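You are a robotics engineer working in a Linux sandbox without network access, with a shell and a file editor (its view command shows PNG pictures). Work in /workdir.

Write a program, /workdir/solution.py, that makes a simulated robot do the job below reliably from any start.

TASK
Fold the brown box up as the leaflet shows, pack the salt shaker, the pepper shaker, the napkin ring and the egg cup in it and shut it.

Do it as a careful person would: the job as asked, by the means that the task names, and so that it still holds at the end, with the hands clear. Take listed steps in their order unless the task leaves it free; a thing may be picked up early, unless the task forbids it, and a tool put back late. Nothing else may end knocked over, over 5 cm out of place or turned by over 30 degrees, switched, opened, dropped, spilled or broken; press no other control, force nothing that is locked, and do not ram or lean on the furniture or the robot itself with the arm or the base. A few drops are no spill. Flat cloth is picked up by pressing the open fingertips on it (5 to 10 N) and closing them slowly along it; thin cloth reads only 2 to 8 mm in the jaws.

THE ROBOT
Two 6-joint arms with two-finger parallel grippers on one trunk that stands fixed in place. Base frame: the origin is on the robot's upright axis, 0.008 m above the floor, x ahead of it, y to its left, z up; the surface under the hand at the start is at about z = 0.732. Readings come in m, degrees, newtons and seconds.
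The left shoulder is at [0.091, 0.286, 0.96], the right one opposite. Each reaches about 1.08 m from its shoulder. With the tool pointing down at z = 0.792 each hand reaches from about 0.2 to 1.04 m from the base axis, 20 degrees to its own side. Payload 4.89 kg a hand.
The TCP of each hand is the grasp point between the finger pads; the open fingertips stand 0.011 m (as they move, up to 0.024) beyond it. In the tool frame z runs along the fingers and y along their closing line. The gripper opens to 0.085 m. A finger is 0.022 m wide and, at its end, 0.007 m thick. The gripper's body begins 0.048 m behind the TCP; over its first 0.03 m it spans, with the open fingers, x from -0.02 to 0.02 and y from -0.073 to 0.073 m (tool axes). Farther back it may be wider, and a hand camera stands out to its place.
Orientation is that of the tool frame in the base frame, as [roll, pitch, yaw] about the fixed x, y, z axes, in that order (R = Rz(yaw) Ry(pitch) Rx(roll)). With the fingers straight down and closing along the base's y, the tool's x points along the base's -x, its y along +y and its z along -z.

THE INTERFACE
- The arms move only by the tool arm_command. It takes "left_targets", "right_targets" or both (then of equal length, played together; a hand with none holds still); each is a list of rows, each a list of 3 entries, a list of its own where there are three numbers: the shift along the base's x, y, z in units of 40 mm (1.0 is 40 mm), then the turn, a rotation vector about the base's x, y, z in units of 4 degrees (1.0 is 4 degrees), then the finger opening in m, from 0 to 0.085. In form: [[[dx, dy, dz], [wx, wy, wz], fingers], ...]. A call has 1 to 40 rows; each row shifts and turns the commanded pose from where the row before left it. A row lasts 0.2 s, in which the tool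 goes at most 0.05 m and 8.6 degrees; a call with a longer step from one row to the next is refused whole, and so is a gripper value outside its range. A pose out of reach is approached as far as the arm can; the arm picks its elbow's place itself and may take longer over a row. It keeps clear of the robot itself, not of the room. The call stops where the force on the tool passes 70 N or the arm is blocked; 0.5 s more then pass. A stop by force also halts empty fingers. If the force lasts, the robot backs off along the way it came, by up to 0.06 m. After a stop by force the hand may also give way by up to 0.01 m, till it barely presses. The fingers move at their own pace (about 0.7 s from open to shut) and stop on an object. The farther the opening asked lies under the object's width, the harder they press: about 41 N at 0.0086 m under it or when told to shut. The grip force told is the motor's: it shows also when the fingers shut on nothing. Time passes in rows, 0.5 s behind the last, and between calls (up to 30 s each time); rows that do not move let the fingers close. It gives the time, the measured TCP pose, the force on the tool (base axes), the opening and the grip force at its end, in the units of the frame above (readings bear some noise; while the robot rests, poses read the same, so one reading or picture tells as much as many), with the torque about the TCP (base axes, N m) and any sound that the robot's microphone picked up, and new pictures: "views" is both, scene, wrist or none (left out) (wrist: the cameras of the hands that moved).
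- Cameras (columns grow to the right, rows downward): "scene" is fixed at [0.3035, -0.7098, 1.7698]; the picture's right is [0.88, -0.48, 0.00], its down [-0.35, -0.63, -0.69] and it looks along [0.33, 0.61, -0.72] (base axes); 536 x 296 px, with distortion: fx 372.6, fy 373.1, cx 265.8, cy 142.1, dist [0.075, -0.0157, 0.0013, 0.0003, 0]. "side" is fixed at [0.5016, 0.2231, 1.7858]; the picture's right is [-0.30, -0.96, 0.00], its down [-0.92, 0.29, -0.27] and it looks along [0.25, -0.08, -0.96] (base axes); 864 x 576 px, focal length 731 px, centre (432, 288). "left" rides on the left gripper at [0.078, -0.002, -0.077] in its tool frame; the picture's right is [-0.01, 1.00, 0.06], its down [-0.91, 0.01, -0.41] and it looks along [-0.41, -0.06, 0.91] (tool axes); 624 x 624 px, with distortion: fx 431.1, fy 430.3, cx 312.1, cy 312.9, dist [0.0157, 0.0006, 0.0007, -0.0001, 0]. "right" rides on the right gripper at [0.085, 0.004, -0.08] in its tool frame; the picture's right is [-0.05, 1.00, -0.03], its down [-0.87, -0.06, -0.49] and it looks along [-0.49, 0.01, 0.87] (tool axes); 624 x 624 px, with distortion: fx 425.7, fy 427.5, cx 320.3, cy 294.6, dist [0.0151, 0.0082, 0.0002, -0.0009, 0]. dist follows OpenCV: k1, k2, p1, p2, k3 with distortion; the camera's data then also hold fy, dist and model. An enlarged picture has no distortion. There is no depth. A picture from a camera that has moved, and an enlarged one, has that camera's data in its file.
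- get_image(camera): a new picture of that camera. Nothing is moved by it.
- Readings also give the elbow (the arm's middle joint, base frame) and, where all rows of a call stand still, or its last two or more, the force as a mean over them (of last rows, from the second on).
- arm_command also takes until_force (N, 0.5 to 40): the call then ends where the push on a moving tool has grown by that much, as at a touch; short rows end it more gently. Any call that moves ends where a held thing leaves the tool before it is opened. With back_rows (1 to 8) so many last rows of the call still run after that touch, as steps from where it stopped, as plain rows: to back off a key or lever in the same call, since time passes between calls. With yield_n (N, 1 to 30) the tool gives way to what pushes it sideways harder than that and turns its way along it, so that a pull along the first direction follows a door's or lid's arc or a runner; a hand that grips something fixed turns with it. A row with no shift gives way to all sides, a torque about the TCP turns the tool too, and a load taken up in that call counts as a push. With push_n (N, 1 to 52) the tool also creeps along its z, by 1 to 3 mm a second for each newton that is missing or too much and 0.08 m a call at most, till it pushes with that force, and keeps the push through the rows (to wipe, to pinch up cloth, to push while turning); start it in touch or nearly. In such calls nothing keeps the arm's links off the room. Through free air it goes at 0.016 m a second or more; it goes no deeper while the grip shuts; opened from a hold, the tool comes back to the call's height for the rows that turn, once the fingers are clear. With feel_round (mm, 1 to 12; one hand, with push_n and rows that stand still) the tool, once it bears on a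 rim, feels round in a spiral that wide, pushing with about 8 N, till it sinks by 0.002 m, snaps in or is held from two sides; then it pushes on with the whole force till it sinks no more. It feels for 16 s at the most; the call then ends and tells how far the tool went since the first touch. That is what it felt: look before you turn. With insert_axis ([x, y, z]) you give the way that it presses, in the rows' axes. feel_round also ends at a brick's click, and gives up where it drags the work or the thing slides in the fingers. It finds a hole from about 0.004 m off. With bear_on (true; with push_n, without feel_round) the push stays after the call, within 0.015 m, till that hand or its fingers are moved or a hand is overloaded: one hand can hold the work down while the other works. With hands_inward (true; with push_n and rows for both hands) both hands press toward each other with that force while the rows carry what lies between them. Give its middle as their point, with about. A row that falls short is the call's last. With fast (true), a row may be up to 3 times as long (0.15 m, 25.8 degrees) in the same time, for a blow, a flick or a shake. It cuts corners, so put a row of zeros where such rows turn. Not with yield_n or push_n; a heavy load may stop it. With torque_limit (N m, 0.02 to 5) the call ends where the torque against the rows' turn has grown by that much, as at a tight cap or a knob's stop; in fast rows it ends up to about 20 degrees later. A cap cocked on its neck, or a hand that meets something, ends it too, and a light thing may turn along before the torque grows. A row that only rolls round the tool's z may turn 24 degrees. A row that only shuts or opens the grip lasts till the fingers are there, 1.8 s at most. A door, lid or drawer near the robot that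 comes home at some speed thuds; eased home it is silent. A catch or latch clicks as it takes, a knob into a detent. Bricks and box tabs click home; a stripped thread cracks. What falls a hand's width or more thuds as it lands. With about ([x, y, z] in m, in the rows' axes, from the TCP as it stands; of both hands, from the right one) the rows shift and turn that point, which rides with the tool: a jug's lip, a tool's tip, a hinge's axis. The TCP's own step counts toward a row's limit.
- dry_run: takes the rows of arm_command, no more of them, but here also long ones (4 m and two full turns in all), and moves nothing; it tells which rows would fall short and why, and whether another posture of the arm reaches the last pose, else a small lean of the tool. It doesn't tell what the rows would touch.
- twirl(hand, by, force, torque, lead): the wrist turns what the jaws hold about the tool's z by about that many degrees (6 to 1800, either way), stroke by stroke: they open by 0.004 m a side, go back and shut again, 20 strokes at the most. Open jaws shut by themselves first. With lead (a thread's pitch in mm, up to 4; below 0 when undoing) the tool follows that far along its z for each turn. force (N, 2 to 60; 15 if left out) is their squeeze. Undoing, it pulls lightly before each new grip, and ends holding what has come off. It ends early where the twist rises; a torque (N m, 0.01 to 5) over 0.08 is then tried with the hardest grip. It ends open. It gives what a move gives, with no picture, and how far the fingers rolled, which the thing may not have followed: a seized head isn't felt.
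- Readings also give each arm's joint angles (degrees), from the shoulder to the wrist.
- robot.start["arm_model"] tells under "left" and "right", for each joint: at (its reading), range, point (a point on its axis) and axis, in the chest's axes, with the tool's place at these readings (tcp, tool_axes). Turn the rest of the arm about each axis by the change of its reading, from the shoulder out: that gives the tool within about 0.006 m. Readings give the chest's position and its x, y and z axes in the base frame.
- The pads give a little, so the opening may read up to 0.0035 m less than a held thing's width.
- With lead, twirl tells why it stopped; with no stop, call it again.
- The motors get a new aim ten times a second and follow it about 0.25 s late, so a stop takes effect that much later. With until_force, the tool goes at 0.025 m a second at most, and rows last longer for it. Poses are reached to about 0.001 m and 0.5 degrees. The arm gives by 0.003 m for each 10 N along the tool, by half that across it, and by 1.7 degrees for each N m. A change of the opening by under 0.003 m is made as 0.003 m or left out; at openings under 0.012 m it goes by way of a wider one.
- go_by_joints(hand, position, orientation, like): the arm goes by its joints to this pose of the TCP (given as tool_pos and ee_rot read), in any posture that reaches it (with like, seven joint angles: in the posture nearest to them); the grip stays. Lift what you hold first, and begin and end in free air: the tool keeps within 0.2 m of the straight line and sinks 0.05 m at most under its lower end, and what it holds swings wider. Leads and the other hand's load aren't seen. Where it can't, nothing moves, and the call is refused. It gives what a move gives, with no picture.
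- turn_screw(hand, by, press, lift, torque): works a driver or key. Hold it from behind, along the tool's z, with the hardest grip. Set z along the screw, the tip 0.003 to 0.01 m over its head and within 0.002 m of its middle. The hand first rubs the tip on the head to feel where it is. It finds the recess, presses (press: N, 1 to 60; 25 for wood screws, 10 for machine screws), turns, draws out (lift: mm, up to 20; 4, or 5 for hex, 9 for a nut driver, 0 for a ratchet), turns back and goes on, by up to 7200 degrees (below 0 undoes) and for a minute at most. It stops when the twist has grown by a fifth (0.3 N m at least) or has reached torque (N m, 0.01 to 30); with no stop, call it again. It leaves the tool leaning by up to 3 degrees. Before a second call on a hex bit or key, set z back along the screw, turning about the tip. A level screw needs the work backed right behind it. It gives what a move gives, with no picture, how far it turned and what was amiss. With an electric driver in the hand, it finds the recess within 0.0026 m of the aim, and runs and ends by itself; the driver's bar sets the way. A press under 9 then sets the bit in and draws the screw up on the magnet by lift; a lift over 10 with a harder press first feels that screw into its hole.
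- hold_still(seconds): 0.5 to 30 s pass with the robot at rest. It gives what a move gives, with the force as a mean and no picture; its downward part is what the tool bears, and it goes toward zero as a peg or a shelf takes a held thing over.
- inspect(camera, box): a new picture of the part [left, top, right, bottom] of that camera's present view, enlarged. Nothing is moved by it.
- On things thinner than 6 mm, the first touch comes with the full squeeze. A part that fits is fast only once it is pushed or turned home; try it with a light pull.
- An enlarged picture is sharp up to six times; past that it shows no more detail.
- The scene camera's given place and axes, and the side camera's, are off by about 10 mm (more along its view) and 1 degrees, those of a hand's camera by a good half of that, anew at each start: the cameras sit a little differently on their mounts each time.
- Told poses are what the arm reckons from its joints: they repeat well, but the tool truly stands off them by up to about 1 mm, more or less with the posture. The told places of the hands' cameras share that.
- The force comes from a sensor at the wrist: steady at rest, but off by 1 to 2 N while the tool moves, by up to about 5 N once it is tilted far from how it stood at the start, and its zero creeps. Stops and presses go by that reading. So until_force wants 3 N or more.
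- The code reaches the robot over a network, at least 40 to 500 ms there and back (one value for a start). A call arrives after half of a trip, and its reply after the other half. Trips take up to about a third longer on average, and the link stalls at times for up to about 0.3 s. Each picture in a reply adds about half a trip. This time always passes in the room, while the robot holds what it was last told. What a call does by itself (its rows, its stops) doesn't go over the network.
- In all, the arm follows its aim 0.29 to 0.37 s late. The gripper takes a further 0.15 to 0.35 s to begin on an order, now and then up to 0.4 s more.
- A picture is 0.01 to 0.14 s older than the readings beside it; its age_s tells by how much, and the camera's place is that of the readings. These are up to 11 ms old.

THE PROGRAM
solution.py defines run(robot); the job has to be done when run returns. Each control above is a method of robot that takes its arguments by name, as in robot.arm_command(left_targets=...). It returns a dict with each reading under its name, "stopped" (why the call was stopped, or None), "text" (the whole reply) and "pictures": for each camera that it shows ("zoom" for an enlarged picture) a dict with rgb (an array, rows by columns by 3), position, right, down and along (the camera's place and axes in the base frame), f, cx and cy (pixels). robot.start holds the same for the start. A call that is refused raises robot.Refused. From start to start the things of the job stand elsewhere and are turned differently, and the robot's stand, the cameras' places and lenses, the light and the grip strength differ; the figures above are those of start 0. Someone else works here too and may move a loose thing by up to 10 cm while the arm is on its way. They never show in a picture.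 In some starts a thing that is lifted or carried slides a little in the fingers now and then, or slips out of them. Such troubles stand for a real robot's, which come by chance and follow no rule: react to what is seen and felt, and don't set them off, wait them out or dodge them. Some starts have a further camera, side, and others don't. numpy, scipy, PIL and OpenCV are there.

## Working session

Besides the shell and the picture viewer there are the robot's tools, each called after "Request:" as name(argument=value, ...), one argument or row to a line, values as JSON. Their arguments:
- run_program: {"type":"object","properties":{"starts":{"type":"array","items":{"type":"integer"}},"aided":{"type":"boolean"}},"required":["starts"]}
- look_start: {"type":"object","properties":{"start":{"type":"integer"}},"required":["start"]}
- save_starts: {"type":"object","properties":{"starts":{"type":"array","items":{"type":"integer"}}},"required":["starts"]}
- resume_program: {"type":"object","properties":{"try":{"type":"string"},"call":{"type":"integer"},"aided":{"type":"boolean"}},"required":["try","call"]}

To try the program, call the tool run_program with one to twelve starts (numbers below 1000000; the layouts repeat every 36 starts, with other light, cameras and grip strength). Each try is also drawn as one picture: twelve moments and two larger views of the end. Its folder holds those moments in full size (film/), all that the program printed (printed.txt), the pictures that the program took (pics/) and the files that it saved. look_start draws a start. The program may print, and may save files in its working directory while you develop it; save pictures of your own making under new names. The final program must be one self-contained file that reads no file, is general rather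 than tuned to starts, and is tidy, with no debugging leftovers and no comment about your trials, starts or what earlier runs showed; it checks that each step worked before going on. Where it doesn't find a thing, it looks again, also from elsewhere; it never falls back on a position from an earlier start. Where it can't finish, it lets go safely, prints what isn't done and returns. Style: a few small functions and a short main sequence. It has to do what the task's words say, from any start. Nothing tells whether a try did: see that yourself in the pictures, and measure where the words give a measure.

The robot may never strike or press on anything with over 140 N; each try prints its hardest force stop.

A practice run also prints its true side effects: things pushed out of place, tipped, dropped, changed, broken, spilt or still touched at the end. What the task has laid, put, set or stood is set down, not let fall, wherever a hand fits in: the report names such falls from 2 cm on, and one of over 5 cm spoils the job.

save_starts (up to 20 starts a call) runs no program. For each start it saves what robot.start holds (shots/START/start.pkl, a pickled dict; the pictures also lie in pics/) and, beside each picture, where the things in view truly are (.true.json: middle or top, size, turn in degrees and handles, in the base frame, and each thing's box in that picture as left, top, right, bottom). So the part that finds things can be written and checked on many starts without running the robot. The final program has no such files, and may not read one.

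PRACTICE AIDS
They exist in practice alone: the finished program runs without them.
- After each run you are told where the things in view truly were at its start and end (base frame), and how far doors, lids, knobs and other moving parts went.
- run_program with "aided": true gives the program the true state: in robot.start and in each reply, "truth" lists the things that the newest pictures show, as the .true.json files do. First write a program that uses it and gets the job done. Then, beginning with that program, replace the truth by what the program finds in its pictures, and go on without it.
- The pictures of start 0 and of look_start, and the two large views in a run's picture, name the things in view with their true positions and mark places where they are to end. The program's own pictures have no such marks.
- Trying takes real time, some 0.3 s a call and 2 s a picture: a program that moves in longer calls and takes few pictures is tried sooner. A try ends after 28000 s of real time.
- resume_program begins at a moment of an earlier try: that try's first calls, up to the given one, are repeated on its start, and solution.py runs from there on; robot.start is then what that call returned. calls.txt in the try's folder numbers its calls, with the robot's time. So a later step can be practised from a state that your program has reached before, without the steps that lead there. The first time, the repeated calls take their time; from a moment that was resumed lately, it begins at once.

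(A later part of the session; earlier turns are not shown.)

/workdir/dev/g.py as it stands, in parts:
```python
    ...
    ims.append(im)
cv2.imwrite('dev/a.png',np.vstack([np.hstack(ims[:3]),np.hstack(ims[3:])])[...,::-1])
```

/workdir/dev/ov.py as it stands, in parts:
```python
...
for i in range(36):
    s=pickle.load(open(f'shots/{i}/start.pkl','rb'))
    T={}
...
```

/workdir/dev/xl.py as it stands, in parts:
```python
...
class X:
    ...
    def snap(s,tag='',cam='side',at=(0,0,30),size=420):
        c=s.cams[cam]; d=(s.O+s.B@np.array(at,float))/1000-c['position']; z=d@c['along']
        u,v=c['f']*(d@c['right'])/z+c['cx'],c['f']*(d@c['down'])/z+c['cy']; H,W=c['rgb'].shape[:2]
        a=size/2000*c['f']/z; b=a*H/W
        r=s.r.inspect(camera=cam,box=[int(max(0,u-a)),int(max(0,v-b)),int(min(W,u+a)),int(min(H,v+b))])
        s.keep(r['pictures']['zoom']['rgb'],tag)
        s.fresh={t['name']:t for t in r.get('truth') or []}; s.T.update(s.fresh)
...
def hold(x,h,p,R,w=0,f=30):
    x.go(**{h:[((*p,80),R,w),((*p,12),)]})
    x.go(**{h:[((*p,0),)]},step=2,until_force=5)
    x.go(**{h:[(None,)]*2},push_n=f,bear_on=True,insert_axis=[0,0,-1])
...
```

Request:
resume_program(
  try="012_start4",
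  call=31,
  aided=true,
)

```text
start 4: the program ran to its end; ended at 376 s after 32 calls; force stops 0; side effects: order box is still touched; picture: runs/014_start4/film.png
truly, at the start (base frame, m): brown box middle [0.668, 0.071, 0.74], turned 90.0 degrees; salt shaker middle [0.599, 0.45, 0.759], turned 166.0 degrees; brown box inside top [0.666, 0.071, 0.741], turned 90.0 degrees; pepper shaker middle [0.599, 0.343, 0.759], turned -15.0 degrees; napkin ring middle [0.729, 0.277, 0.752], turned -40.0 degrees; egg cup middle [0.785, 0.341, 0.758], turned 59.0 degrees; brown box left back ear middle [0.555, -0.047, 0.74], turned to 0.0 degrees (shut 90.0, open 0.0); brown box back wall middle [0.554, 0.071, 0.74], turned to -0.0 degrees (shut 90.0, open 0.0); brown box left side middle [0.667, -0.047, 0.74], turned to 0.0 degrees (shut 90.0, open 0.0); brown box left lid wing middle [0.443, -0.036, 0.74], turned to 0.0 degrees (shut 90.0, open 0.0); brown box lid middle [0.446, 0.072, 0.74], turned to 0.0 degrees (shut 90.0, open 0.0); brown box right back ear middle [0.556, 0.189, 0.74], turned to 0.0 degrees (shut 90.0, open 0.0); brown box left front ear middle [0.78, -0.047, 0.74], turned to -0.0 degrees (shut 90.0, open 0.0); brown box right lid wing middle [0.443, 0.179, 0.74], turned to 0.0 degrees (shut 90.0, open 0.0); brown box lid flap middle [0.343, 0.072, 0.74], turned to 0.0 degrees (shut 90.0, open 0.0); brown box right side middle [0.668, 0.189, 0.74], turned to 0.0 degrees (shut 90.0, open 0.0)
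truly, at the end (base frame, m): brown box middle [0.631, 0.012, 0.74], turned 90.0 degrees; salt shaker middle [0.599, 0.45, 0.759], turned 166.0 degrees; brown box inside top [0.629, 0.012, 0.741], turned 90.0 degrees; pepper shaker middle [0.599, 0.343, 0.759], turned -15.0 degrees; napkin ring middle [0.729, 0.277, 0.752], turned -40.0 degrees; egg cup middle [0.785, 0.341, 0.758], turned 59.0 degrees; brown box right side middle [0.631, 0.13, 0.74], turned to 0.0 degrees (shut 90.0, open 0.0); brown box left side middle [0.63, -0.085, 0.766], turned to 77.9 degrees (shut 90.0, open 0.0); brown box right front ear middle [0.743, 0.13, 0.74], turned to -0.0 degrees (shut 90.0, open 0.0); brown box right back ear middle [0.518, 0.13, 0.74], turned to 0.0 degrees (shut 90.0, open 0.0); brown box left back ear middle [0.518, -0.085, 0.766], turned to 0.0 degrees (shut 90.0, open 0.0); brown box left front ear middle [0.743, -0.085, 0.766], turned to 0.0 degrees (shut 90.0, open 0.0); brown box front wall middle [0.744, 0.012, 0.74], turned to 0.0 degrees (shut 90.0, open 0.0); brown box back wall middle [0.517, 0.012, 0.74], turned to 0.0 degrees (shut 90.0, open 0.0); brown box wall top middle [0.774, 0.012, 0.74], turned to -0.0 degrees (shut 90.0, open 0.0); brown box inner wall middle [0.803, 0.012, 0.74], turned to 0.0 degrees (shut 90.0, open 0.0)
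truly, parts that move: brown box left back ear turns from 90 (shut) to 0 (open) degrees: 0 at the start, 0 to 0 on the way, 0 at the end; brown box back wall turns from 90 (shut) to 0 (open) degrees: -0 at the start, -0 to -0 on the way, 0 at the end; brown box left side turns from 90 (shut) to 0 (open) degrees: 0 at the start, 0 to 131.3 on the way, 77.9 at the end; brown box left lid wing turns from 90 (shut) to 0 (open) degrees: 0 at the start, 0 to 0 on the way, 0 at the end; brown box lid turns from 90 (shut) to 0 (open) degrees: 0 at the start, 0 to 0 on the way, 0 at the end; brown box right back ear turns from 90 (shut) to 0 (open) degrees: 0 at the start, 0 to 0 on the way, 0 at the end; brown box left front ear turns from 90 (shut) to 0 (open) degrees: -0 at the start, -0 to -0 on the way, 0 at the end; brown box right lid wing turns from 90 (shut) to 0 (open) degrees: 0 at the start, 0 to 0 on the way, 0 at the end
held 0 r [ -0.1 -71.2  33.4] F[-0.1 -3.4  0.6] ls=131 box [-1.  1.  2.] 90.0 0
off ls=67 box [-1.  1.  2.] 90.0 0
held 0 r [ -0.1 -71.5  32.7] F[-0.2 -3.6  0.6] ls=131 box [0. 1. 2.] 90.0 0
off ls=71 box [0. 1. 2.] 90.0 0
held 0 r [  0.1 -71.3  32.3] F[ 0.4 -3.1  0.7] ls=131 box [0. 1. 2.] 90.0 0
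off ls=73 box [0. 1. 2.] 90.0 0
held 5 r [  0.1 -71.3  32.9] F[ 0.4 -2.3  0.7] ls=131 box [0. 1. 2.] 90.0 0
off ls=77 box [0. 1. 2.] 90.0 0
held 10 r [  0.4 -71.5  32. ] F[ 1.1 -1.7  1.7] ls=131 box [0. 1. 2.] 90.0 0
off ls=78 box [0. 1. 2.] 90.0 0
held 20 r [  0.5 -71.6  32.7] F[ 1.1 -1.4  1.3] ls=130 box [0. 1. 2.] 90.0 0
off ls=78 box [0. 1. 2.] 90.0 0
held 30 r [ -0.1 -71.7  31.9] F[ 1.3 -1.4  1.7] ls=131 box [0. 1. 2.] 90.0 0
off ls=78 box [0. 1. 2.] 90.0 0
held 90 r [ -0.2 -72.3  31.9] F[ 0.5 -1.7  1.4] ls=130 box [0. 1. 2.] 90.0 0
off ls=78 box [0. 1. 2.] 90.0 0
wait ls=78 box [1. 1. 2.] 90.0 0
337.57497692108154
```

```bash
cd /workdir
cat > dev/map.py <<'E'
import pickle, json, numpy as np, cv2
def proj(c,P):
    d=P-c['position']; w=d@c['along']; x=(d@c['right'])/w; y=(d@c['down'])/w
    if 'dist' in c:
        k1,k2,p1,p2,k3=c['dist']; r=np.minimum(x*x+y*y,2); g=1+k1*r+k2*r*r
        x,y=x*g+2*p1*x*y+p2*(r+2*x*x),y*g+p1*(r+2*y*y)+2*p2*x*y
    return (c['f']*x+c['cx']).astype('f'),(c.get('fy',c['f'])*y+c['cy']).astype('f')
S=200
Y,X=np.meshgrid(.95-np.arange(1.6*S)/S,1.3-np.arange(1.15*S)/S)
ims=[]
for i in range(36):
    s=pickle.load(open(f'shots/{i}/start.pkl','rb'))['pictures']
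    P=np.dstack([X,Y,X*0+.74]); out=np.zeros(X.shape+(3,),np.uint8)
    for n in('scene','side'):
        c=s[n]; u,v=proj(c,P); H,W=c['rgb'].shape[:2]; m=(u>0)&(v>0)&(u<W-1)&(v<H-1)
        out[m]=cv2.remap(cv2.GaussianBlur(c['rgb'],(0,0),1),u,v,cv2.INTER_LINEAR)[m]
    for x in(.4,.6,.8,1.): out[int((1.3-x)*S),::3]=255
    for y in(-.4,-.2,0,.2,.4,.6): out[::3,int((.95-y)*S)]=(255,255,0) if y==0 else 255
    cv2.putText(out,str(i),(3,18),0,.6,(255,0,0),2); ims.append(out)
cv2.imwrite('dev/a.png',np.vstack([np.hstack(ims[i:i+6]) for i in range(0,36,6)])[...,::-1])
E
python3 dev/map.py
```

```text
(no output)
```

View /workdir/dev/a.png

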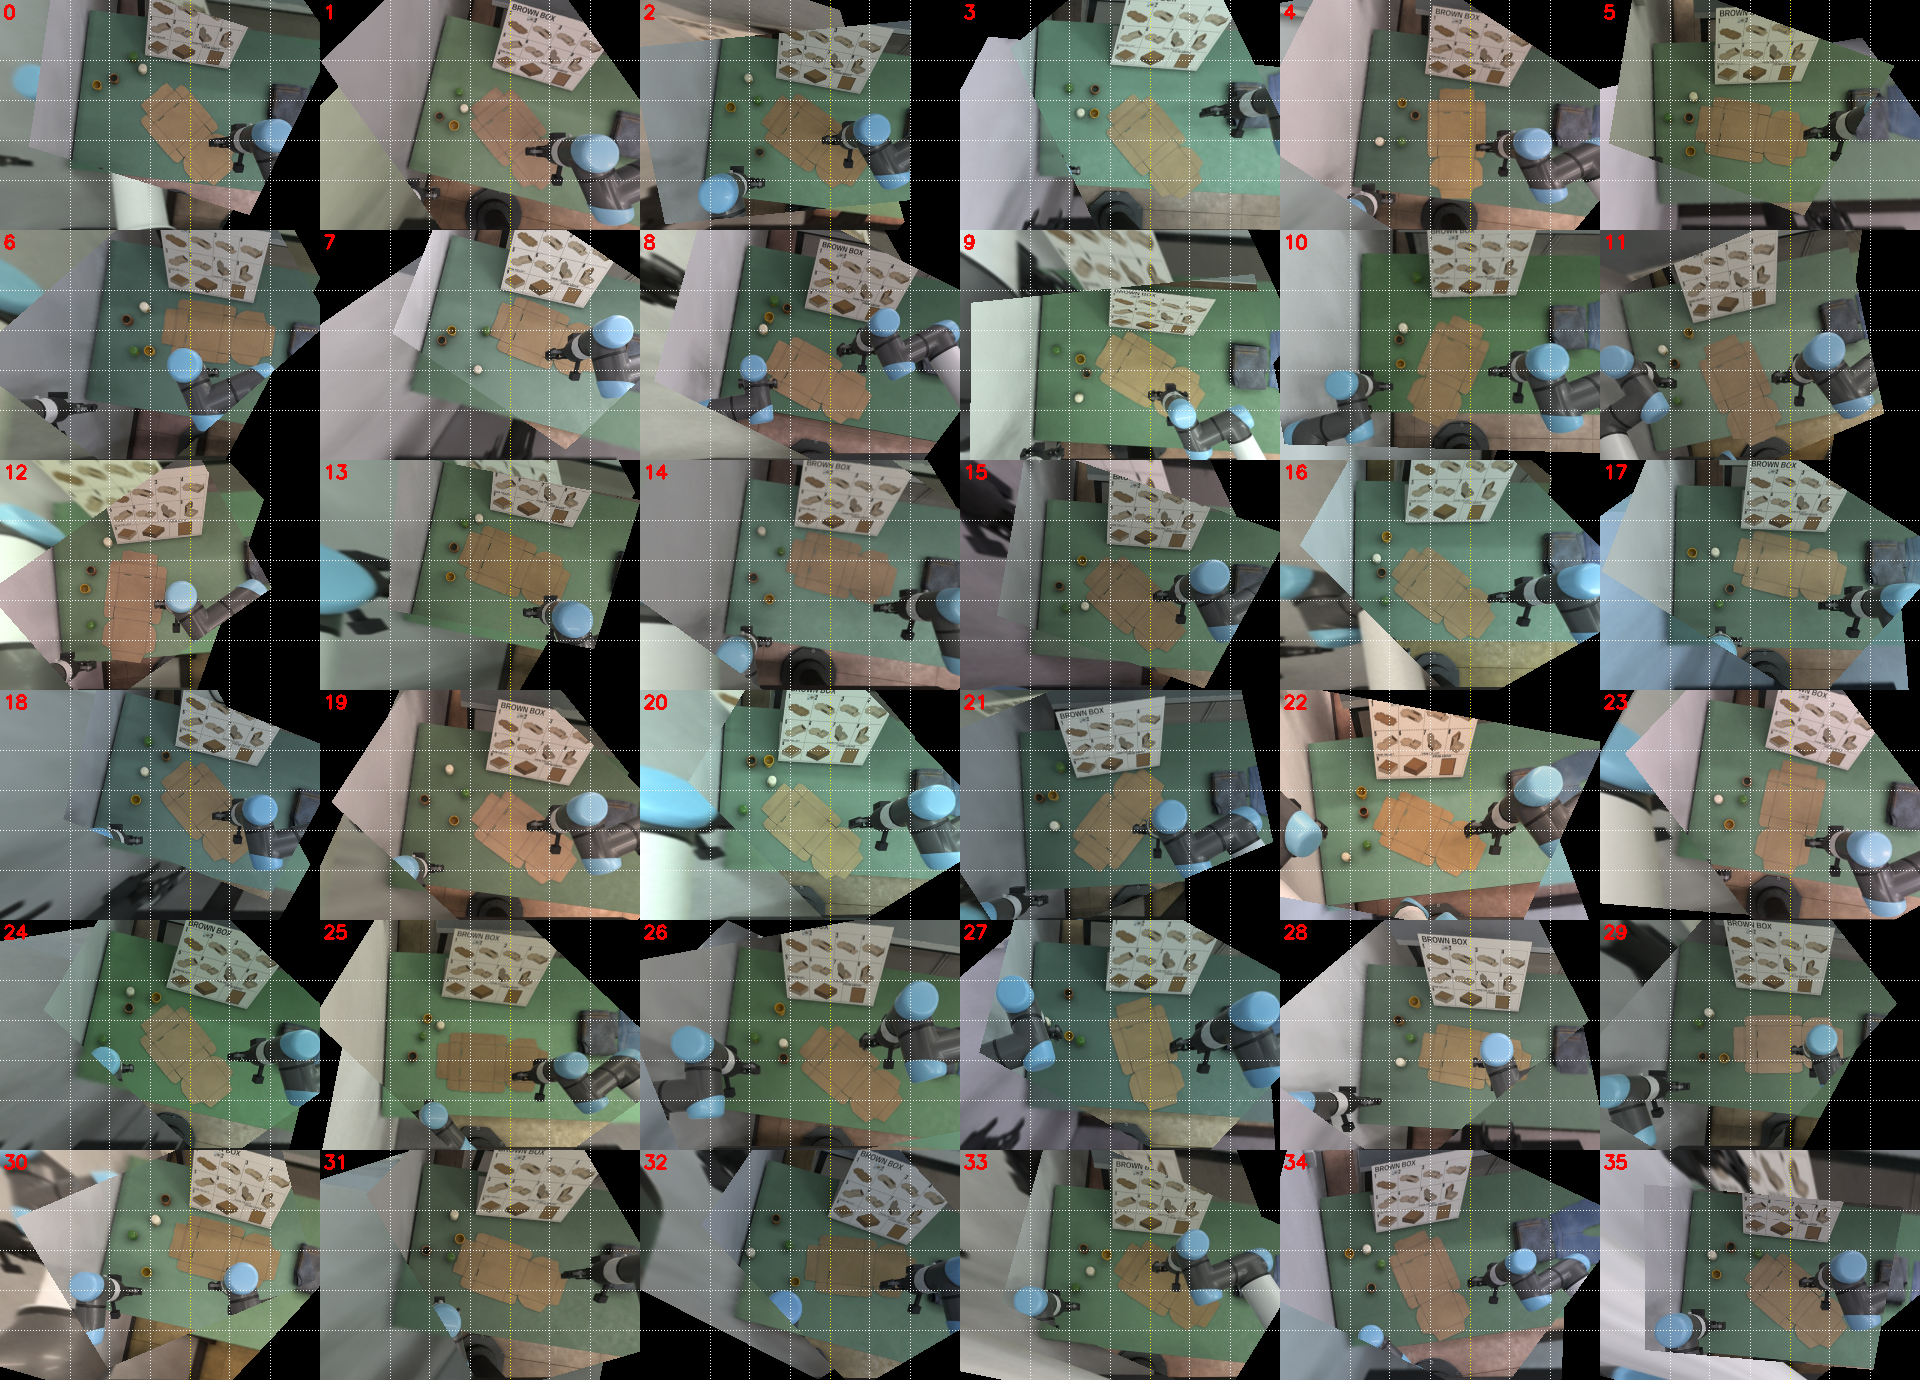

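```bash
cd /workdir; ls; cat dev/xl.py; cat solution.py; ls runs
```

```text
dev
pics
runs
shots
solution.py
start0
import numpy as np, cv2, pickle
from scipy.spatial.transform import Rotation as Rot
np.set_printoptions(precision=1,suppress=True,linewidth=200)
def rot(axis,deg):
    a={'x':(1,0,0),'y':(0,1,0),'z':(0,0,1)}[axis] if isinstance(axis,str) else axis
    return Rot.from_rotvec(np.radians(deg)*np.array(a,float)/np.linalg.norm(a)).as_matrix()
DOWN=np.diag([1.,-1,-1])
def ori(cam,lean=0,toward=0):
    """camera side heading, lean of the hand toward heading"""
    t=np.radians(toward)
    return rot((-np.sin(t),np.cos(t),0),lean)@rot('z',cam)@DOWN
def ext(w): return 11+np.sqrt(57.5**2-(w/2-5.7)**2)-44
class X:
    def __init__(s,robot):
        s.r=robot; s.last=robot.start; s.T={}; s.upd(robot.start); s.n=0
        s.w={h:s.last[h+'_width']*1000 for h in('left','right')}
        s.w={h:0 if w<1.5 else min(w,85) for h,w in s.w.items()}
        s.O=np.zeros(3); s.B=np.eye(3); s.shots=[]; s.c={}
    def cmd(s,h): return s.c.get(h) or (s.tip(h),s.tcp(h)[1],s.w[h])
    def by(s,h,d,**kw): return s.go(**{h:[(s.cmd(h)[0]+d,)]},**kw)
    def upd(s,r):
        s.last=r
        s.fresh={t['name']:t for t in r.get('truth') or []}
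        s.T.update(s.fresh)
    def frame(s,x,y,z,a): s.O=np.array([x,y,z])*1000; s.B=rot('z',a); s.c={}
    def tcp(s,h):
        return s.B.T@(np.array(s.last[h+'_tool_pos'])*1000-s.O), s.B.T@Rot.from_euler('xyz',s.last[h+'_ee_rot'],degrees=True).as_matrix()
    def tip(s,h):
        p,R=s.tcp(h); return p+R[:,2]*ext(s.w[h])
    def force(s,h): return s.B.T@np.array(s.last[h+'_force'])
    def go(s,left=None,right=None,step=40,turn=8,**kw):
        P={h:v for h,v in(('left',left),('right',right)) if v}
        cur={h:s.cmd(h) for h in P}
        rows={h:[] for h in P}
        for k in range(max(map(len,P.values()))):
            nx={}
            for h in P:
                t=P[h][min(k,len(P[h])-1)]
                nx[h]=tuple(cur[h][i] if i>=len(t) or t[i] is None else (np.array(t[i],float) if i<2 else t[i]) for i in range(3))
            n=1
            for h in P:
                a=np.degrees(Rot.from_matrix(nx[h][1]@cur[h][1].T).magnitude())
                n=max(n,int(np.ceil(np.linalg.norm(nx[h][0]-cur[h][0])/step-1e-6)),int(np.ceil(a/turn-1e-6)),int(np.ceil(abs(nx[h][2]-cur[h][2])/25)))
            for h in P:
                rv=Rot.from_matrix(nx[h][1]@cur[h][1].T).as_rotvec()
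                def at(f):
                    R=Rot.from_rotvec(rv*f).as_matrix()@cur[h][1]; w=cur[h][2]+(nx[h][2]-cur[h][2])*f
                    return cur[h][0]+(nx[h][0]-cur[h][0])*f-R[:,2]*ext(w)
                for i in range(n):
                    rows[h].append([(s.B@(at((i+1)/n)-at(i/n))/40).tolist(),(s.B@np.degrees(rv)/n/4).tolist(),nx[h][2]/1000])
                cur[h]=nx[h]
        N=len(next(iter(rows.values())))
        for i in range(0,N,40):
            r=s.r.arm_command(**{h+'_targets':rows[h][i:i+40] for h in P},**kw); s.upd(r)
            if r['stopped']: break
        for h in P: s.w[h]=cur[h][2]; s.c[h]=None if r['stopped'] or 'push_n' in kw or 'yield_n' in kw else cur[h]
        extra=[l for l in r['text'].split('\n') if not l.startswith(('time_s','left_','right_','chest','left joints','right joints')) and 'changed by as much' not in l]
        if extra: print('   >',' | '.join(extra)[:260])
        return r
    def angles(s,names=None):
        return ' '.join('%s=%.0f'%(''.join(w[0] for w in n.split()[2:]),t['now']) for n,t in sorted(s.fresh.items()) if 'now' in t and abs(t['now'])>0.5)
    def rep(s,tag,*hs):
        b=s.T['brown box']
        print(tag,*['%s %s F%s'%(h[0],s.tip(h),s.force(h)) for h in hs],s.angles(),'box',s.B.T@(np.array(b['centre'])*1000-s.O),b['yaw'],b['tilt'])
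    def snap(s,tag='',cam='side',at=(0,0,30),size=420):
        c=s.cams[cam]; d=(s.O+s.B@np.array(at,float))/1000-c['position']; z=d@c['along']
        u,v=c['f']*(d@c['right'])/z+c['cx'],c['f']*(d@c['down'])/z+c['cy']; H,W=c['rgb'].shape[:2]
        a=size/2000*c['f']/z; b=a*H/W
        r=s.r.inspect(camera=cam,box=[int(max(0,u-a)),int(max(0,v-b)),int(min(W,u+a)),int(min(H,v+b))])
        s.keep(r['pictures']['zoom']['rgb'],tag)
        s.fresh={t['name']:t for t in r.get('truth') or []}; s.T.update(s.fresh)
    def wrist(s,h,tag=''):
        r=s.r.get_image(camera=h); s.keep(r['pictures'][h]['rgb'],tag)
        s.fresh={t['name']:t for t in r.get('truth') or []}; s.T.update(s.fresh)
    def keep(s,im,tag):
        k=min(480/im.shape[1],340/im.shape[0]); im=cv2.resize(im,None,fx=k,fy=k,interpolation=cv2.INTER_AREA)
        t=np.zeros((340,480,3),np.uint8); t[:im.shape[0],:im.shape[1]]=np.clip(im*1.25,0,255)
        cv2.putText(t,tag,(5,20),0,.6,(255,255,0),2); s.shots.append(t)
        L=s.shots+[t*0]*(-len(s.shots)%3)
        cv2.imwrite('sheet.png',np.vstack([np.hstack(L[i:i+3]) for i in range(0,len(L),3)])[...,::-1])
def setup(robot,n):
    x=X(robot); p=np.load('/workdir/dev/poses.npy')[n]
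    x.cams=pickle.load(open(f'/workdir/shots/{n}/start.pkl','rb'))['pictures']
    import json
    T=json.load(open(f'/workdir/shots/{n}/pics/000_side.true.json'))['things']
    x.frame(p[0],p[1],T[0]['foot_top_z'][0],np.degrees(p[2]))
    return x
def sd(a): return np.sin(np.radians(a))
def cd(a): return np.cos(np.radians(a))
def V(*a): return np.array(a,float)
def reframe(x):
    x.upd(x.r.get_image(camera='side')|{k:v for k,v in x.last.items() if k.startswith(('left_','right_'))})
    b=x.T['brown box']; a=b['yaw']-90
    P=[(np.array(x.fresh['brown box '+n]['pivot'][:2])-b['centre'][:2])*k for n,k in(('lid flap',-3),('lid',-1.4),('front wall',.9),('back wall',-.9)) if 'brown box '+n in x.fresh]
    if P:
        d=np.sum(P,0); a2=np.degrees(np.arctan2(d[1],d[0])); a+=np.clip((a2-a+180)%360-180,-.5,.5)
    x.frame(*b['centre'][:2],x.O[2]/1000,a)
def hold(x,h,p,R,w=0,f=30):
    x.go(**{h:[((*p,80),R,w),((*p,12),)]})
    x.go(**{h:[((*p,0),)]},step=2,until_force=5)
    x.go(**{h:[(None,)]*2},push_n=f,bear_on=True,insert_axis=[0,0,-1])
def fingerpose(H,head,cam,u,z,lean,w):
    R=ori(cam,lean,head); o=V(cd(head),sd(head),0); n=R[:,1]*-np.sign(R[:,1]@o)
    return (V(*H,0)+o*u+V(0,0,z)+n*w/2,R,w)
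def prise(x,h,H,head,cam,r,top=40,over=(3,5),w=50,lean=8,log=False):
    P=lambda u,z:fingerpose(H,head,cam,u,z,lean,w)
    x.go(**{h:[P(r+8,70),P(r+6,10)]}); x.go(**{h:[P(r+6,0.1),P(r-over[0],0.1)]},step=3); x.rep('edge',h)
    path=[]
    for f in np.linspace(0,1,13)[1:]:
        a=top*f; o=over[0]+(over[1]-over[0])*min(1,f*3)
        path.append(P((r-o)*cd(a),(r-o)*sd(a)))
    for k in range(0,12,2 if log else 12):
        x.go(**{h:path[k:k+(2 if log else 12)]}); x.rep('prise',h)
    x.go(**{h:[P((r+8)*cd(top),r*sd(top)-5),P(r+8,8)]},step=10); x.rep('let',h)
def drag(x,h,to,yaw,cam=180):
    x.go(**{h:[((0,0,60),ori(cam),85),((0,0,10),)]}); x.go(**{h:[((0,0,-3),)]},step=2,until_force=5)
    x.by(h,(0,0,-5)); x.rep('pressed',h)
    p=x.B.T@(V(*to,0)*1000-x.O); p[2]=x.cmd(h)[0][2]
    x.go(**{h:[(p,ori(cam+yaw-np.degrees(np.arctan2(x.B[1,0],x.B[0,0]))))]},step=12,turn=4); x.rep('dragged',h)
    x.by(h,(0,0,100)); reframe(x); print(x.O,x.T['brown box']['yaw'])

def drag2(x,to,yaw,pl=(60,60),pr=(-220,-60),press=4):
    x.go(left=[((*pl,60),ori(180),0),((*pl,10),)],right=[((*pr,60),ori(180),0),((*pr,10),)])
    x.go(left=[((*pl,3-press),)],right=[((*pr,3-press),)],step=3); x.rep('pressed','left','right')
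    d=x.B.T@(V(*to,0)*1000-x.O); d[2]=0; a=yaw-np.degrees(np.arctan2(x.B[1,0],x.B[0,0]))
    F=np.linspace(0,1,11)[1:]
    x.go(left=[(d*f+rot('z',a*f)@V(*pl,3-press),) for f in F],right=[(d*f+rot('z',a*f)@V(*pr,3-press),) for f in F]); x.rep('dragged','left','right')
    x.go(left=[(x.cmd('left')[0]+(0,0,80),)],right=[(x.cmd('right')[0]+(0,0,80),)]); reframe(x); print(x.O,x.T['brown box']['yaw'])
import sys; sys.path.insert(0,'/workdir/dev')
from xl import *
import time
def run(robot):
    x=setup(robot,4); reframe(x); t0=time.time()
    x.by('left',(0,0,80)); x.c={}
    hold(x,'left',(0,60),ori(90,25,90),f=20)
    def P(a,r=40,l=0):
        return fingerpose((0,-91.5),-90,180,r*cd(a)+(1.6+6)*sd(a),1.6+r*sd(a)-1.6*cd(a),l,0)
    x.go(right=[(None,None,0)])
    x.go(right=[((0,-150,60),),((0,-150,30),),((0,-125,35),)],step=20)
    for a,t in ((132,0),(132,0),(132,0),(132,5),(132,10),(132,20),(132,30),(132,90)):
        x.go(right=[((0,-125,35),)]+[P(b) for b in np.linspace(90,a,5)],step=8)
        for k in range(0,t,30): x.upd(robot.hold_still(seconds=min(t,30)))
        x.rep('held %d'%t,'right')
        x.go(right=[P(b) for b in np.linspace(a,90,3)]+[((0,-150,35),)],step=20); x.rep('off')
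    x.upd(robot.hold_still(seconds=30)); x.upd(robot.hold_still(seconds=30)); x.rep('wait'); print(time.time()-t0)
003_start5
004_start28
005_start4
006_start4
007_start4
008_start4
009_start4
010_start4
011_start4
012_start4
013_start4
014_start4
```

View /workdir/start0/pics/000_side.png

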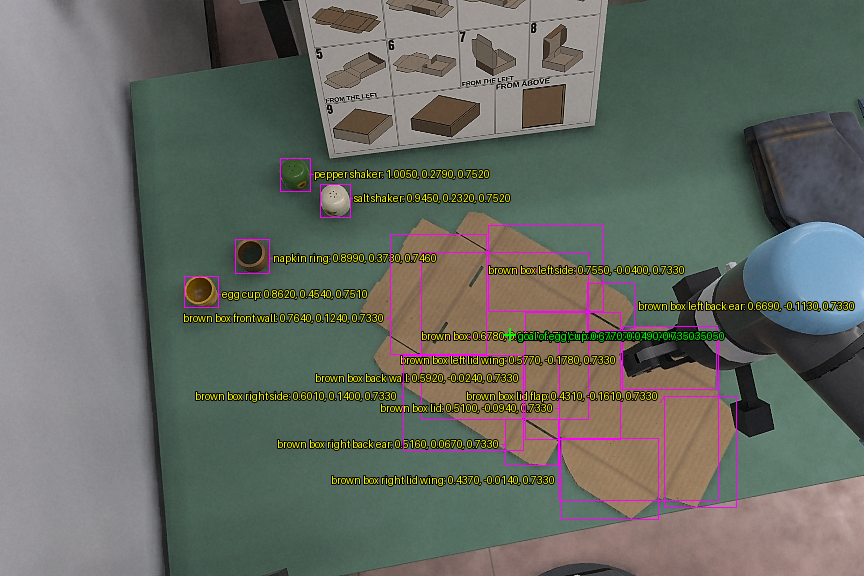

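View /workdir/start0/pics/000_scene.png

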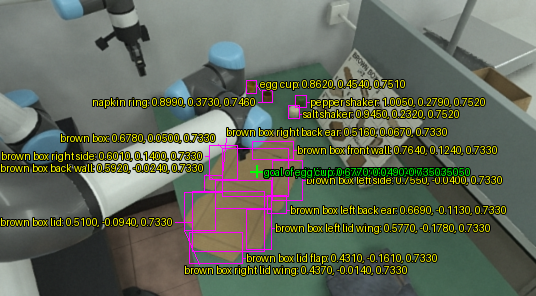

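```bash
cd /workdir; python3 -c "
import json
T=json.load(open('shots/4/pics/000_side.true.json'))
print({k:v for k,v in T.items() if k!='things'})
for t in T['things']: print(t)
"; ls dev; cat runs/012_start4/calls.txt | head -50; cat dev/last.sh; python3 -c "
import numpy as np
p=np.load('/workdir/dev/poses.npy')
for i,q in enumerate(p): print(i,np.round(q[:2],2),round(np.degrees(q[2])),end=' | ')
"
```

```text
{'time_s': 0.0}
{'name': 'brown box', 'centre': [0.668, 0.071, 0.74], 'size': [0.183, 0.173, 0.003], 'yaw': 90.0, 'tilt': 0, 'foot_top_z': [0.738, 0.741], 'box': [408, 196, 533, 317]}
{'name': 'salt shaker', 'centre': [0.599, 0.45, 0.759], 'size': [0.043, 0.041, 0.041], 'yaw': 166.0, 'tilt': 0, 'foot_top_z': [0.738, 0.779], 'box': [310, 378, 335, 402]}
{'name': 'brown box inside', 'top': [0.666, 0.071, 0.741], 'size': [0.156, 0.136], 'yaw': 90.0}
{'name': 'pepper shaker', 'centre': [0.599, 0.343, 0.759], 'size': [0.043, 0.041, 0.041], 'yaw': -15.0, 'tilt': 0, 'foot_top_z': [0.738, 0.779], 'box': [359, 348, 383, 370]}
{'name': 'napkin ring', 'centre': [0.729, 0.277, 0.752], 'size': [0.044, 0.042, 0.027], 'yaw': -40.0, 'tilt': 0, 'foot_top_z': [0.738, 0.766], 'box': [353, 272, 377, 296]}
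{'name': 'egg cup', 'centre': [0.785, 0.341, 0.758], 'size': [0.042, 0.04, 0.039], 'yaw': 59.0, 'tilt': 0, 'foot_top_z': [0.738, 0.778], 'box': [308, 265, 332, 287]}
{'name': 'brown box left back ear', 'centre': [0.555, -0.047, 0.74], 'handles': [[0.532, -0.036, 0.74]], 'moves': 'turns', 'axis': [0.0, 1.0, 0.0], 'pivot': [0.584, -0.047, 0.74], 'now': 0.0, 'shut_open': [90.0, 0.0], 'box': [533, 263, 566, 290]}
{'name': 'brown box back wall', 'centre': [0.554, 0.071, 0.74], 'moves': 'turns', 'axis': [0.0, 1.0, 0.0], 'pivot': [0.581, 0.071, 0.74], 'now': -0.0, 'shut_open': [90.0, 0.0], 'box': [455, 267, 548, 340]}
{'name': 'brown box left side', 'centre': [0.667, -0.047, 0.74], 'moves': 'turns', 'axis': [-1.0, 0.0, 0.0], 'pivot': [0.667, -0.02, 0.74], 'now': 0.0, 'shut_open': [90.0, 0.0], 'box': [486, 184, 551, 266]}
{'name': 'brown box left lid wing', 'centre': [0.443, -0.036, 0.74], 'handles': [[0.43, -0.052, 0.74]], 'moves': 'turns', 'axis': [-1.0, 0.0, 0.0], 'pivot': [0.446, -0.015, 0.74], 'now': 0.0, 'shut_open': [90.0, 0.0], 'box': [548, 292, 606, 358]}
{'name': 'brown box lid', 'centre': [0.446, 0.072, 0.74], 'moves': 'turns', 'axis': [0.0, 1.0, 0.0], 'pivot': [0.528, 0.072, 0.74], 'now': 0.0, 'shut_open': [90.0, 0.0], 'box': [472, 291, 594, 411]}
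{'name': 'brown box right back ear', 'centre': [0.556, 0.189, 0.74], 'handles': [[0.533, 0.185, 0.74]], 'moves': 'turns', 'axis': [0.0, 1.0, 0.0], 'pivot': [0.585, 0.19, 0.74], 'now': 0.0, 'shut_open': [90.0, 0.0], 'box': [432, 316, 469, 353]}
{'name': 'brown box left front ear', 'centre': [0.78, -0.047, 0.74], 'handles': [[0.803, -0.037, 0.74]], 'moves': 'turns', 'axis': [0.0, -1.0, 0.0], 'pivot': [0.751, -0.048, 0.74], 'now': -0.0, 'shut_open': [90.0, 0.0], 'box': [471, 163, 506, 196]}
{'name': 'brown box right lid wing', 'centre': [0.443, 0.179, 0.74], 'handles': [[0.431, 0.196, 0.74]], 'moves': 'turns', 'axis': [1.0, 0.0, 0.0], 'pivot': [0.447, 0.159, 0.74], 'now': 0.0, 'shut_open': [90.0, 0.0], 'box': [467, 341, 516, 413]}
{'name': 'brown box lid flap', 'centre': [0.343, 0.072, 0.74], 'handles': [[0.328, 0.072, 0.74]], 'moves': 'turns', 'axis': [0.0, 1.0, 0.0], 'pivot': [0.365, 0.072, 0.74], 'now': 0.0, 'shut_open': [90.0, 0.0], 'box': [521, 363, 600, 427]}
{'name': 'brown box right side', 'centre': [0.668, 0.189, 0.74], 'moves': 'turns', 'axis': [1.0, 0.0, 0.0], 'pivot': [0.668, 0.163, 0.74], 'now': 0.0, 'shut_open': [90.0, 0.0], 'box': [386, 245, 454, 330]}
__pycache__
a.png
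g.py
geo.py
last.sh
map.py
ov.py
poses.npy
rect.py
side0.png
side1.png
side2.png
xl.py
1 3.8 s arm_command
2 5.6 s arm_command
3 8.5 s arm_command
4 9.8 s arm_command
5 10.1 s get_image
6 12.6 s arm_command
7 14.5 s arm_command
8 16.7 s arm_command
9 18.0 s arm_command
10 19.7 s arm_command
11 22.1 s arm_command
12 23.4 s arm_command
13 24.7 s arm_command
14 26.0 s arm_command
15 27.4 s arm_command
16 28.7 s arm_command
17 30.0 s arm_command
18 31.9 s arm_command
19 34.3 s arm_command
20 36.6 s arm_command
21 38.2 s arm_command
22 39.7 s arm_command
23 55.5 s hold_still
24 57.1 s arm_command
25 59.1 s arm_command
26 60.6 s arm_command
27 62.5 s arm_command
28 64.0 s arm_command
29 89.8 s hold_still
30 92.2 s arm_command
31 97.0 s arm_command
32 98.3 s arm_command
33 101.2 s arm_command
34 103.0 s arm_command
35 105.3 s arm_command
36 106.6 s arm_command
37 106.9 s get_image
d=$(ls -d /workdir/runs/* | tail -1); cp $d/sheet.png /workdir/dev/a.png 2>/dev/null; n=$(wc -c < $d/printed.txt); if [ $n -gt 1900 ]; then head -c $((n-1900)) $d/printed.txt; fi
0 [0.68 0.05] 41 | 1 [0.67 0.01] 40 | 2 [0.63 0.14] 53 | 3 [0.62 0.02] 40 | 4 [0.67 0.07] 0 | 5 [0.65 0.27] 80 | 6 [ 0.79 -0.07] 81 | 7 [ 0.78 -0.11] 69 | 8 [0.56 0.13] 61 | 9 [0.61 0.05] 59 | 10 [0.66 0.09] -24 | 11 [0.56 0.27] 24 | 12 [0.64 0.27] -8 | 13 [0.79 0.04] 68 | 14 [0.77 0.01] 75 | 15 [0.63 0.13] 48 | 16 [0.67 0.19] 52 | 17 [0.78 0.08] 77 | 18 [ 0.74 -0.06] 40 | 19 [ 0.6 -0. ] 53 | 20 [0.63 0.13] 48 | 21 [0.6  0.19] -218 | 22 [0.59 0.28] 67 | 23 [ 0.74 -0.01] -11 | 24 [0.68 0.05] 38 | 25 [0.58 0.18] 87 | 26 [ 0.56 -0.05] 49 | 27 [0.7  0.04] 17 | 28 [0.62 0.05] 79 | 29 [0.67 0.08] -269 | 30 [ 0.8 -0.1] 75 | 31 [0.71 0.08] 70 | 32 [ 0.72 -0.09] 85 | 33 [ 0.66 -0.04] 56 | 34 [0.69 0.22] 23 | 35 [0.6  0.02] 49 | 
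```

```bash
cd /workdir; ls runs/003_start5 runs/003_start5/pics runs/004_start28 runs/004_start28/pics | head -80; python3 -c "
import pickle
s=pickle.load(open('shots/4/start.pkl','rb'))
print(s.keys()); print(s['arm_model']); print({k:v for k,v in s['pictures']['left'].items() if k!='rgb'})
"
```

```text
runs/003_start5:
calls.txt
film
film.png
pics
printed.txt
solution.py
zooms.pkl

runs/003_start5/pics:
000_left.json
000_left.png
000_right.json
000_right.png
000_scene.json
000_scene.png
000_side.json
000_side.png
001_zoom.json
001_zoom.png
002_zoom.json
002_zoom.png
003_zoom.json
003_zoom.png
004_zoom.json
004_zoom.png

runs/004_start28:
calls.txt
film
film.png
pics
printed.txt
solution.py
zooms.pkl

runs/004_start28/pics:
000_left.json
000_left.png
000_right.json
000_right.png
000_scene.json
000_scene.png
000_side.json
000_side.png
002_zoom.json
002_zoom.png
003_zoom.json
003_zoom.png
004_zoom.json
004_zoom.png
005_zoom.json
005_zoom.png
006_zoom.json
006_zoom.png
007_zoom.json
007_zoom.png
008_zoom.json
008_zoom.png
009_zoom.json
009_zoom.png
010_zoom.json
010_zoom.png
011_zoom.json
011_zoom.png
013_zoom.json
013_zoom.png
014_zoom.json
014_zoom.png
015_zoom.json
015_zoom.png
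016_zoom.json
016_zoom.png
017_zoom.json
017_zoom.png
018_zoom.json
018_zoom.png
019_zoom.json
019_zoom.png
020_zoom.json
dict_keys(['stopped', 'text', 'time_s', 'left_tool_pos', 'left_ee_rot', 'left_force', 'left_moment', 'left_width', 'left_gripper_force', 'left_joint angles', 'left_elbow', 'right_tool_pos', 'right_ee_rot', 'right_force', 'right_moment', 'right_width', 'right_gripper_force', 'right_joint angles', 'right_elbow', 'chest position', 'chest axes', 'pictures', 'arm_model'])
{'left': {'at': [-21.08, -26.16, 0.0, 123.73, 97.6, 90.09, -21.08], 'range': [[-170.0, 170.0], [-95.0, 112.0], [0.0, 0.0], [2.0, 164.0], [-66.0, 273.0], [-170.0, 170.0], [-175.0, 175.0]], 'point': [[0.06, 0.42, 0.0], [0.1096, 0.2912, 0.0], [0.1096, 0.2912, 0.0], [-0.1123, 0.3461, 0.3815], [0.2503, 0.4858, 0.3298], [0.2959, 0.3673, 0.3298], [0.3892, 0.4034, 0.2298]], 'axis': [[0.0, 0.0, -1.0], [-0.3596, 0.9331, 0.0], [0.0, 0.0, 0.0], [-0.3596, 0.9331, 0.0], [0.3596, -0.9331, 0.0], [0.9331, 0.3596, 0.0004], [0.0002, -0.0016, 1.0]], 'slides': [False, False, False, False, False, False, False], 'tcp': [0.3892, 0.4037, 0.0878], 'tool_axes': [[-1.0, 0.0001, 0.0002], [0.0001, 1.0, 0.0016], [-0.0002, 0.0016, -1.0]]}, 'right': {'at': [26.45, 20.95, 0.0, 86.87, 107.81, 89.99, 26.45], 'range': [[-170.0, 170.0], [-95.0, 112.0], [0.0, 0.0], [2.0, 164.0], [-66.0, 273.0], [-170.0, 170.0], [-175.0, 175.0]], 'point': [[0.06, -0.42, 0.0], [-0.0015, -0.2964, 0.0], [-0.0015, -0.2964, 0.0], [0.1929, -0.3461, 0.3969], [0.5271, -0.1798, 0.2769], [0.4705, -0.0661, 0.2769], [0.56, -0.0216, 0.1769]], 'axis': [[0.0, 0.0, 1.0], [-0.4454, 0.8953, 0.0], [0.0, 0.0, 0.0], [-0.4454, 0.8953, 0.0], [0.4454, -0.8953, 0.0], [-0.8953, -0.4454, 0.0002], [-0.0002, 0.0001, -1.0]], 'slides': [False, False, False, False, False, False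, False], 'tcp': [0.56, -0.0216, 0.0349], 'tool_axes': [[-1.0, 0.0, 0.0002], [0.0, 1.0, 0.0001], [-0.0002, 0.0001, -1.0]]}}
{'position': array([0.3031, 0.3976, 1.1248]), 'right': array([0.072 , 0.9957, 0.0579]), 'down': array([ 0.8677, -0.0911,  0.4886]), 'along': array([ 0.4919,  0.015 , -0.8706]), 'f': 490.8, 'cx': 316.2, 'cy': 302.3, 'fy': 491.5, 'dist': array([-0.0109, -0.0059,  0.0009, -0.0002,  0.    ]), 'model': 'radial', 'age_s': 0.044}
```

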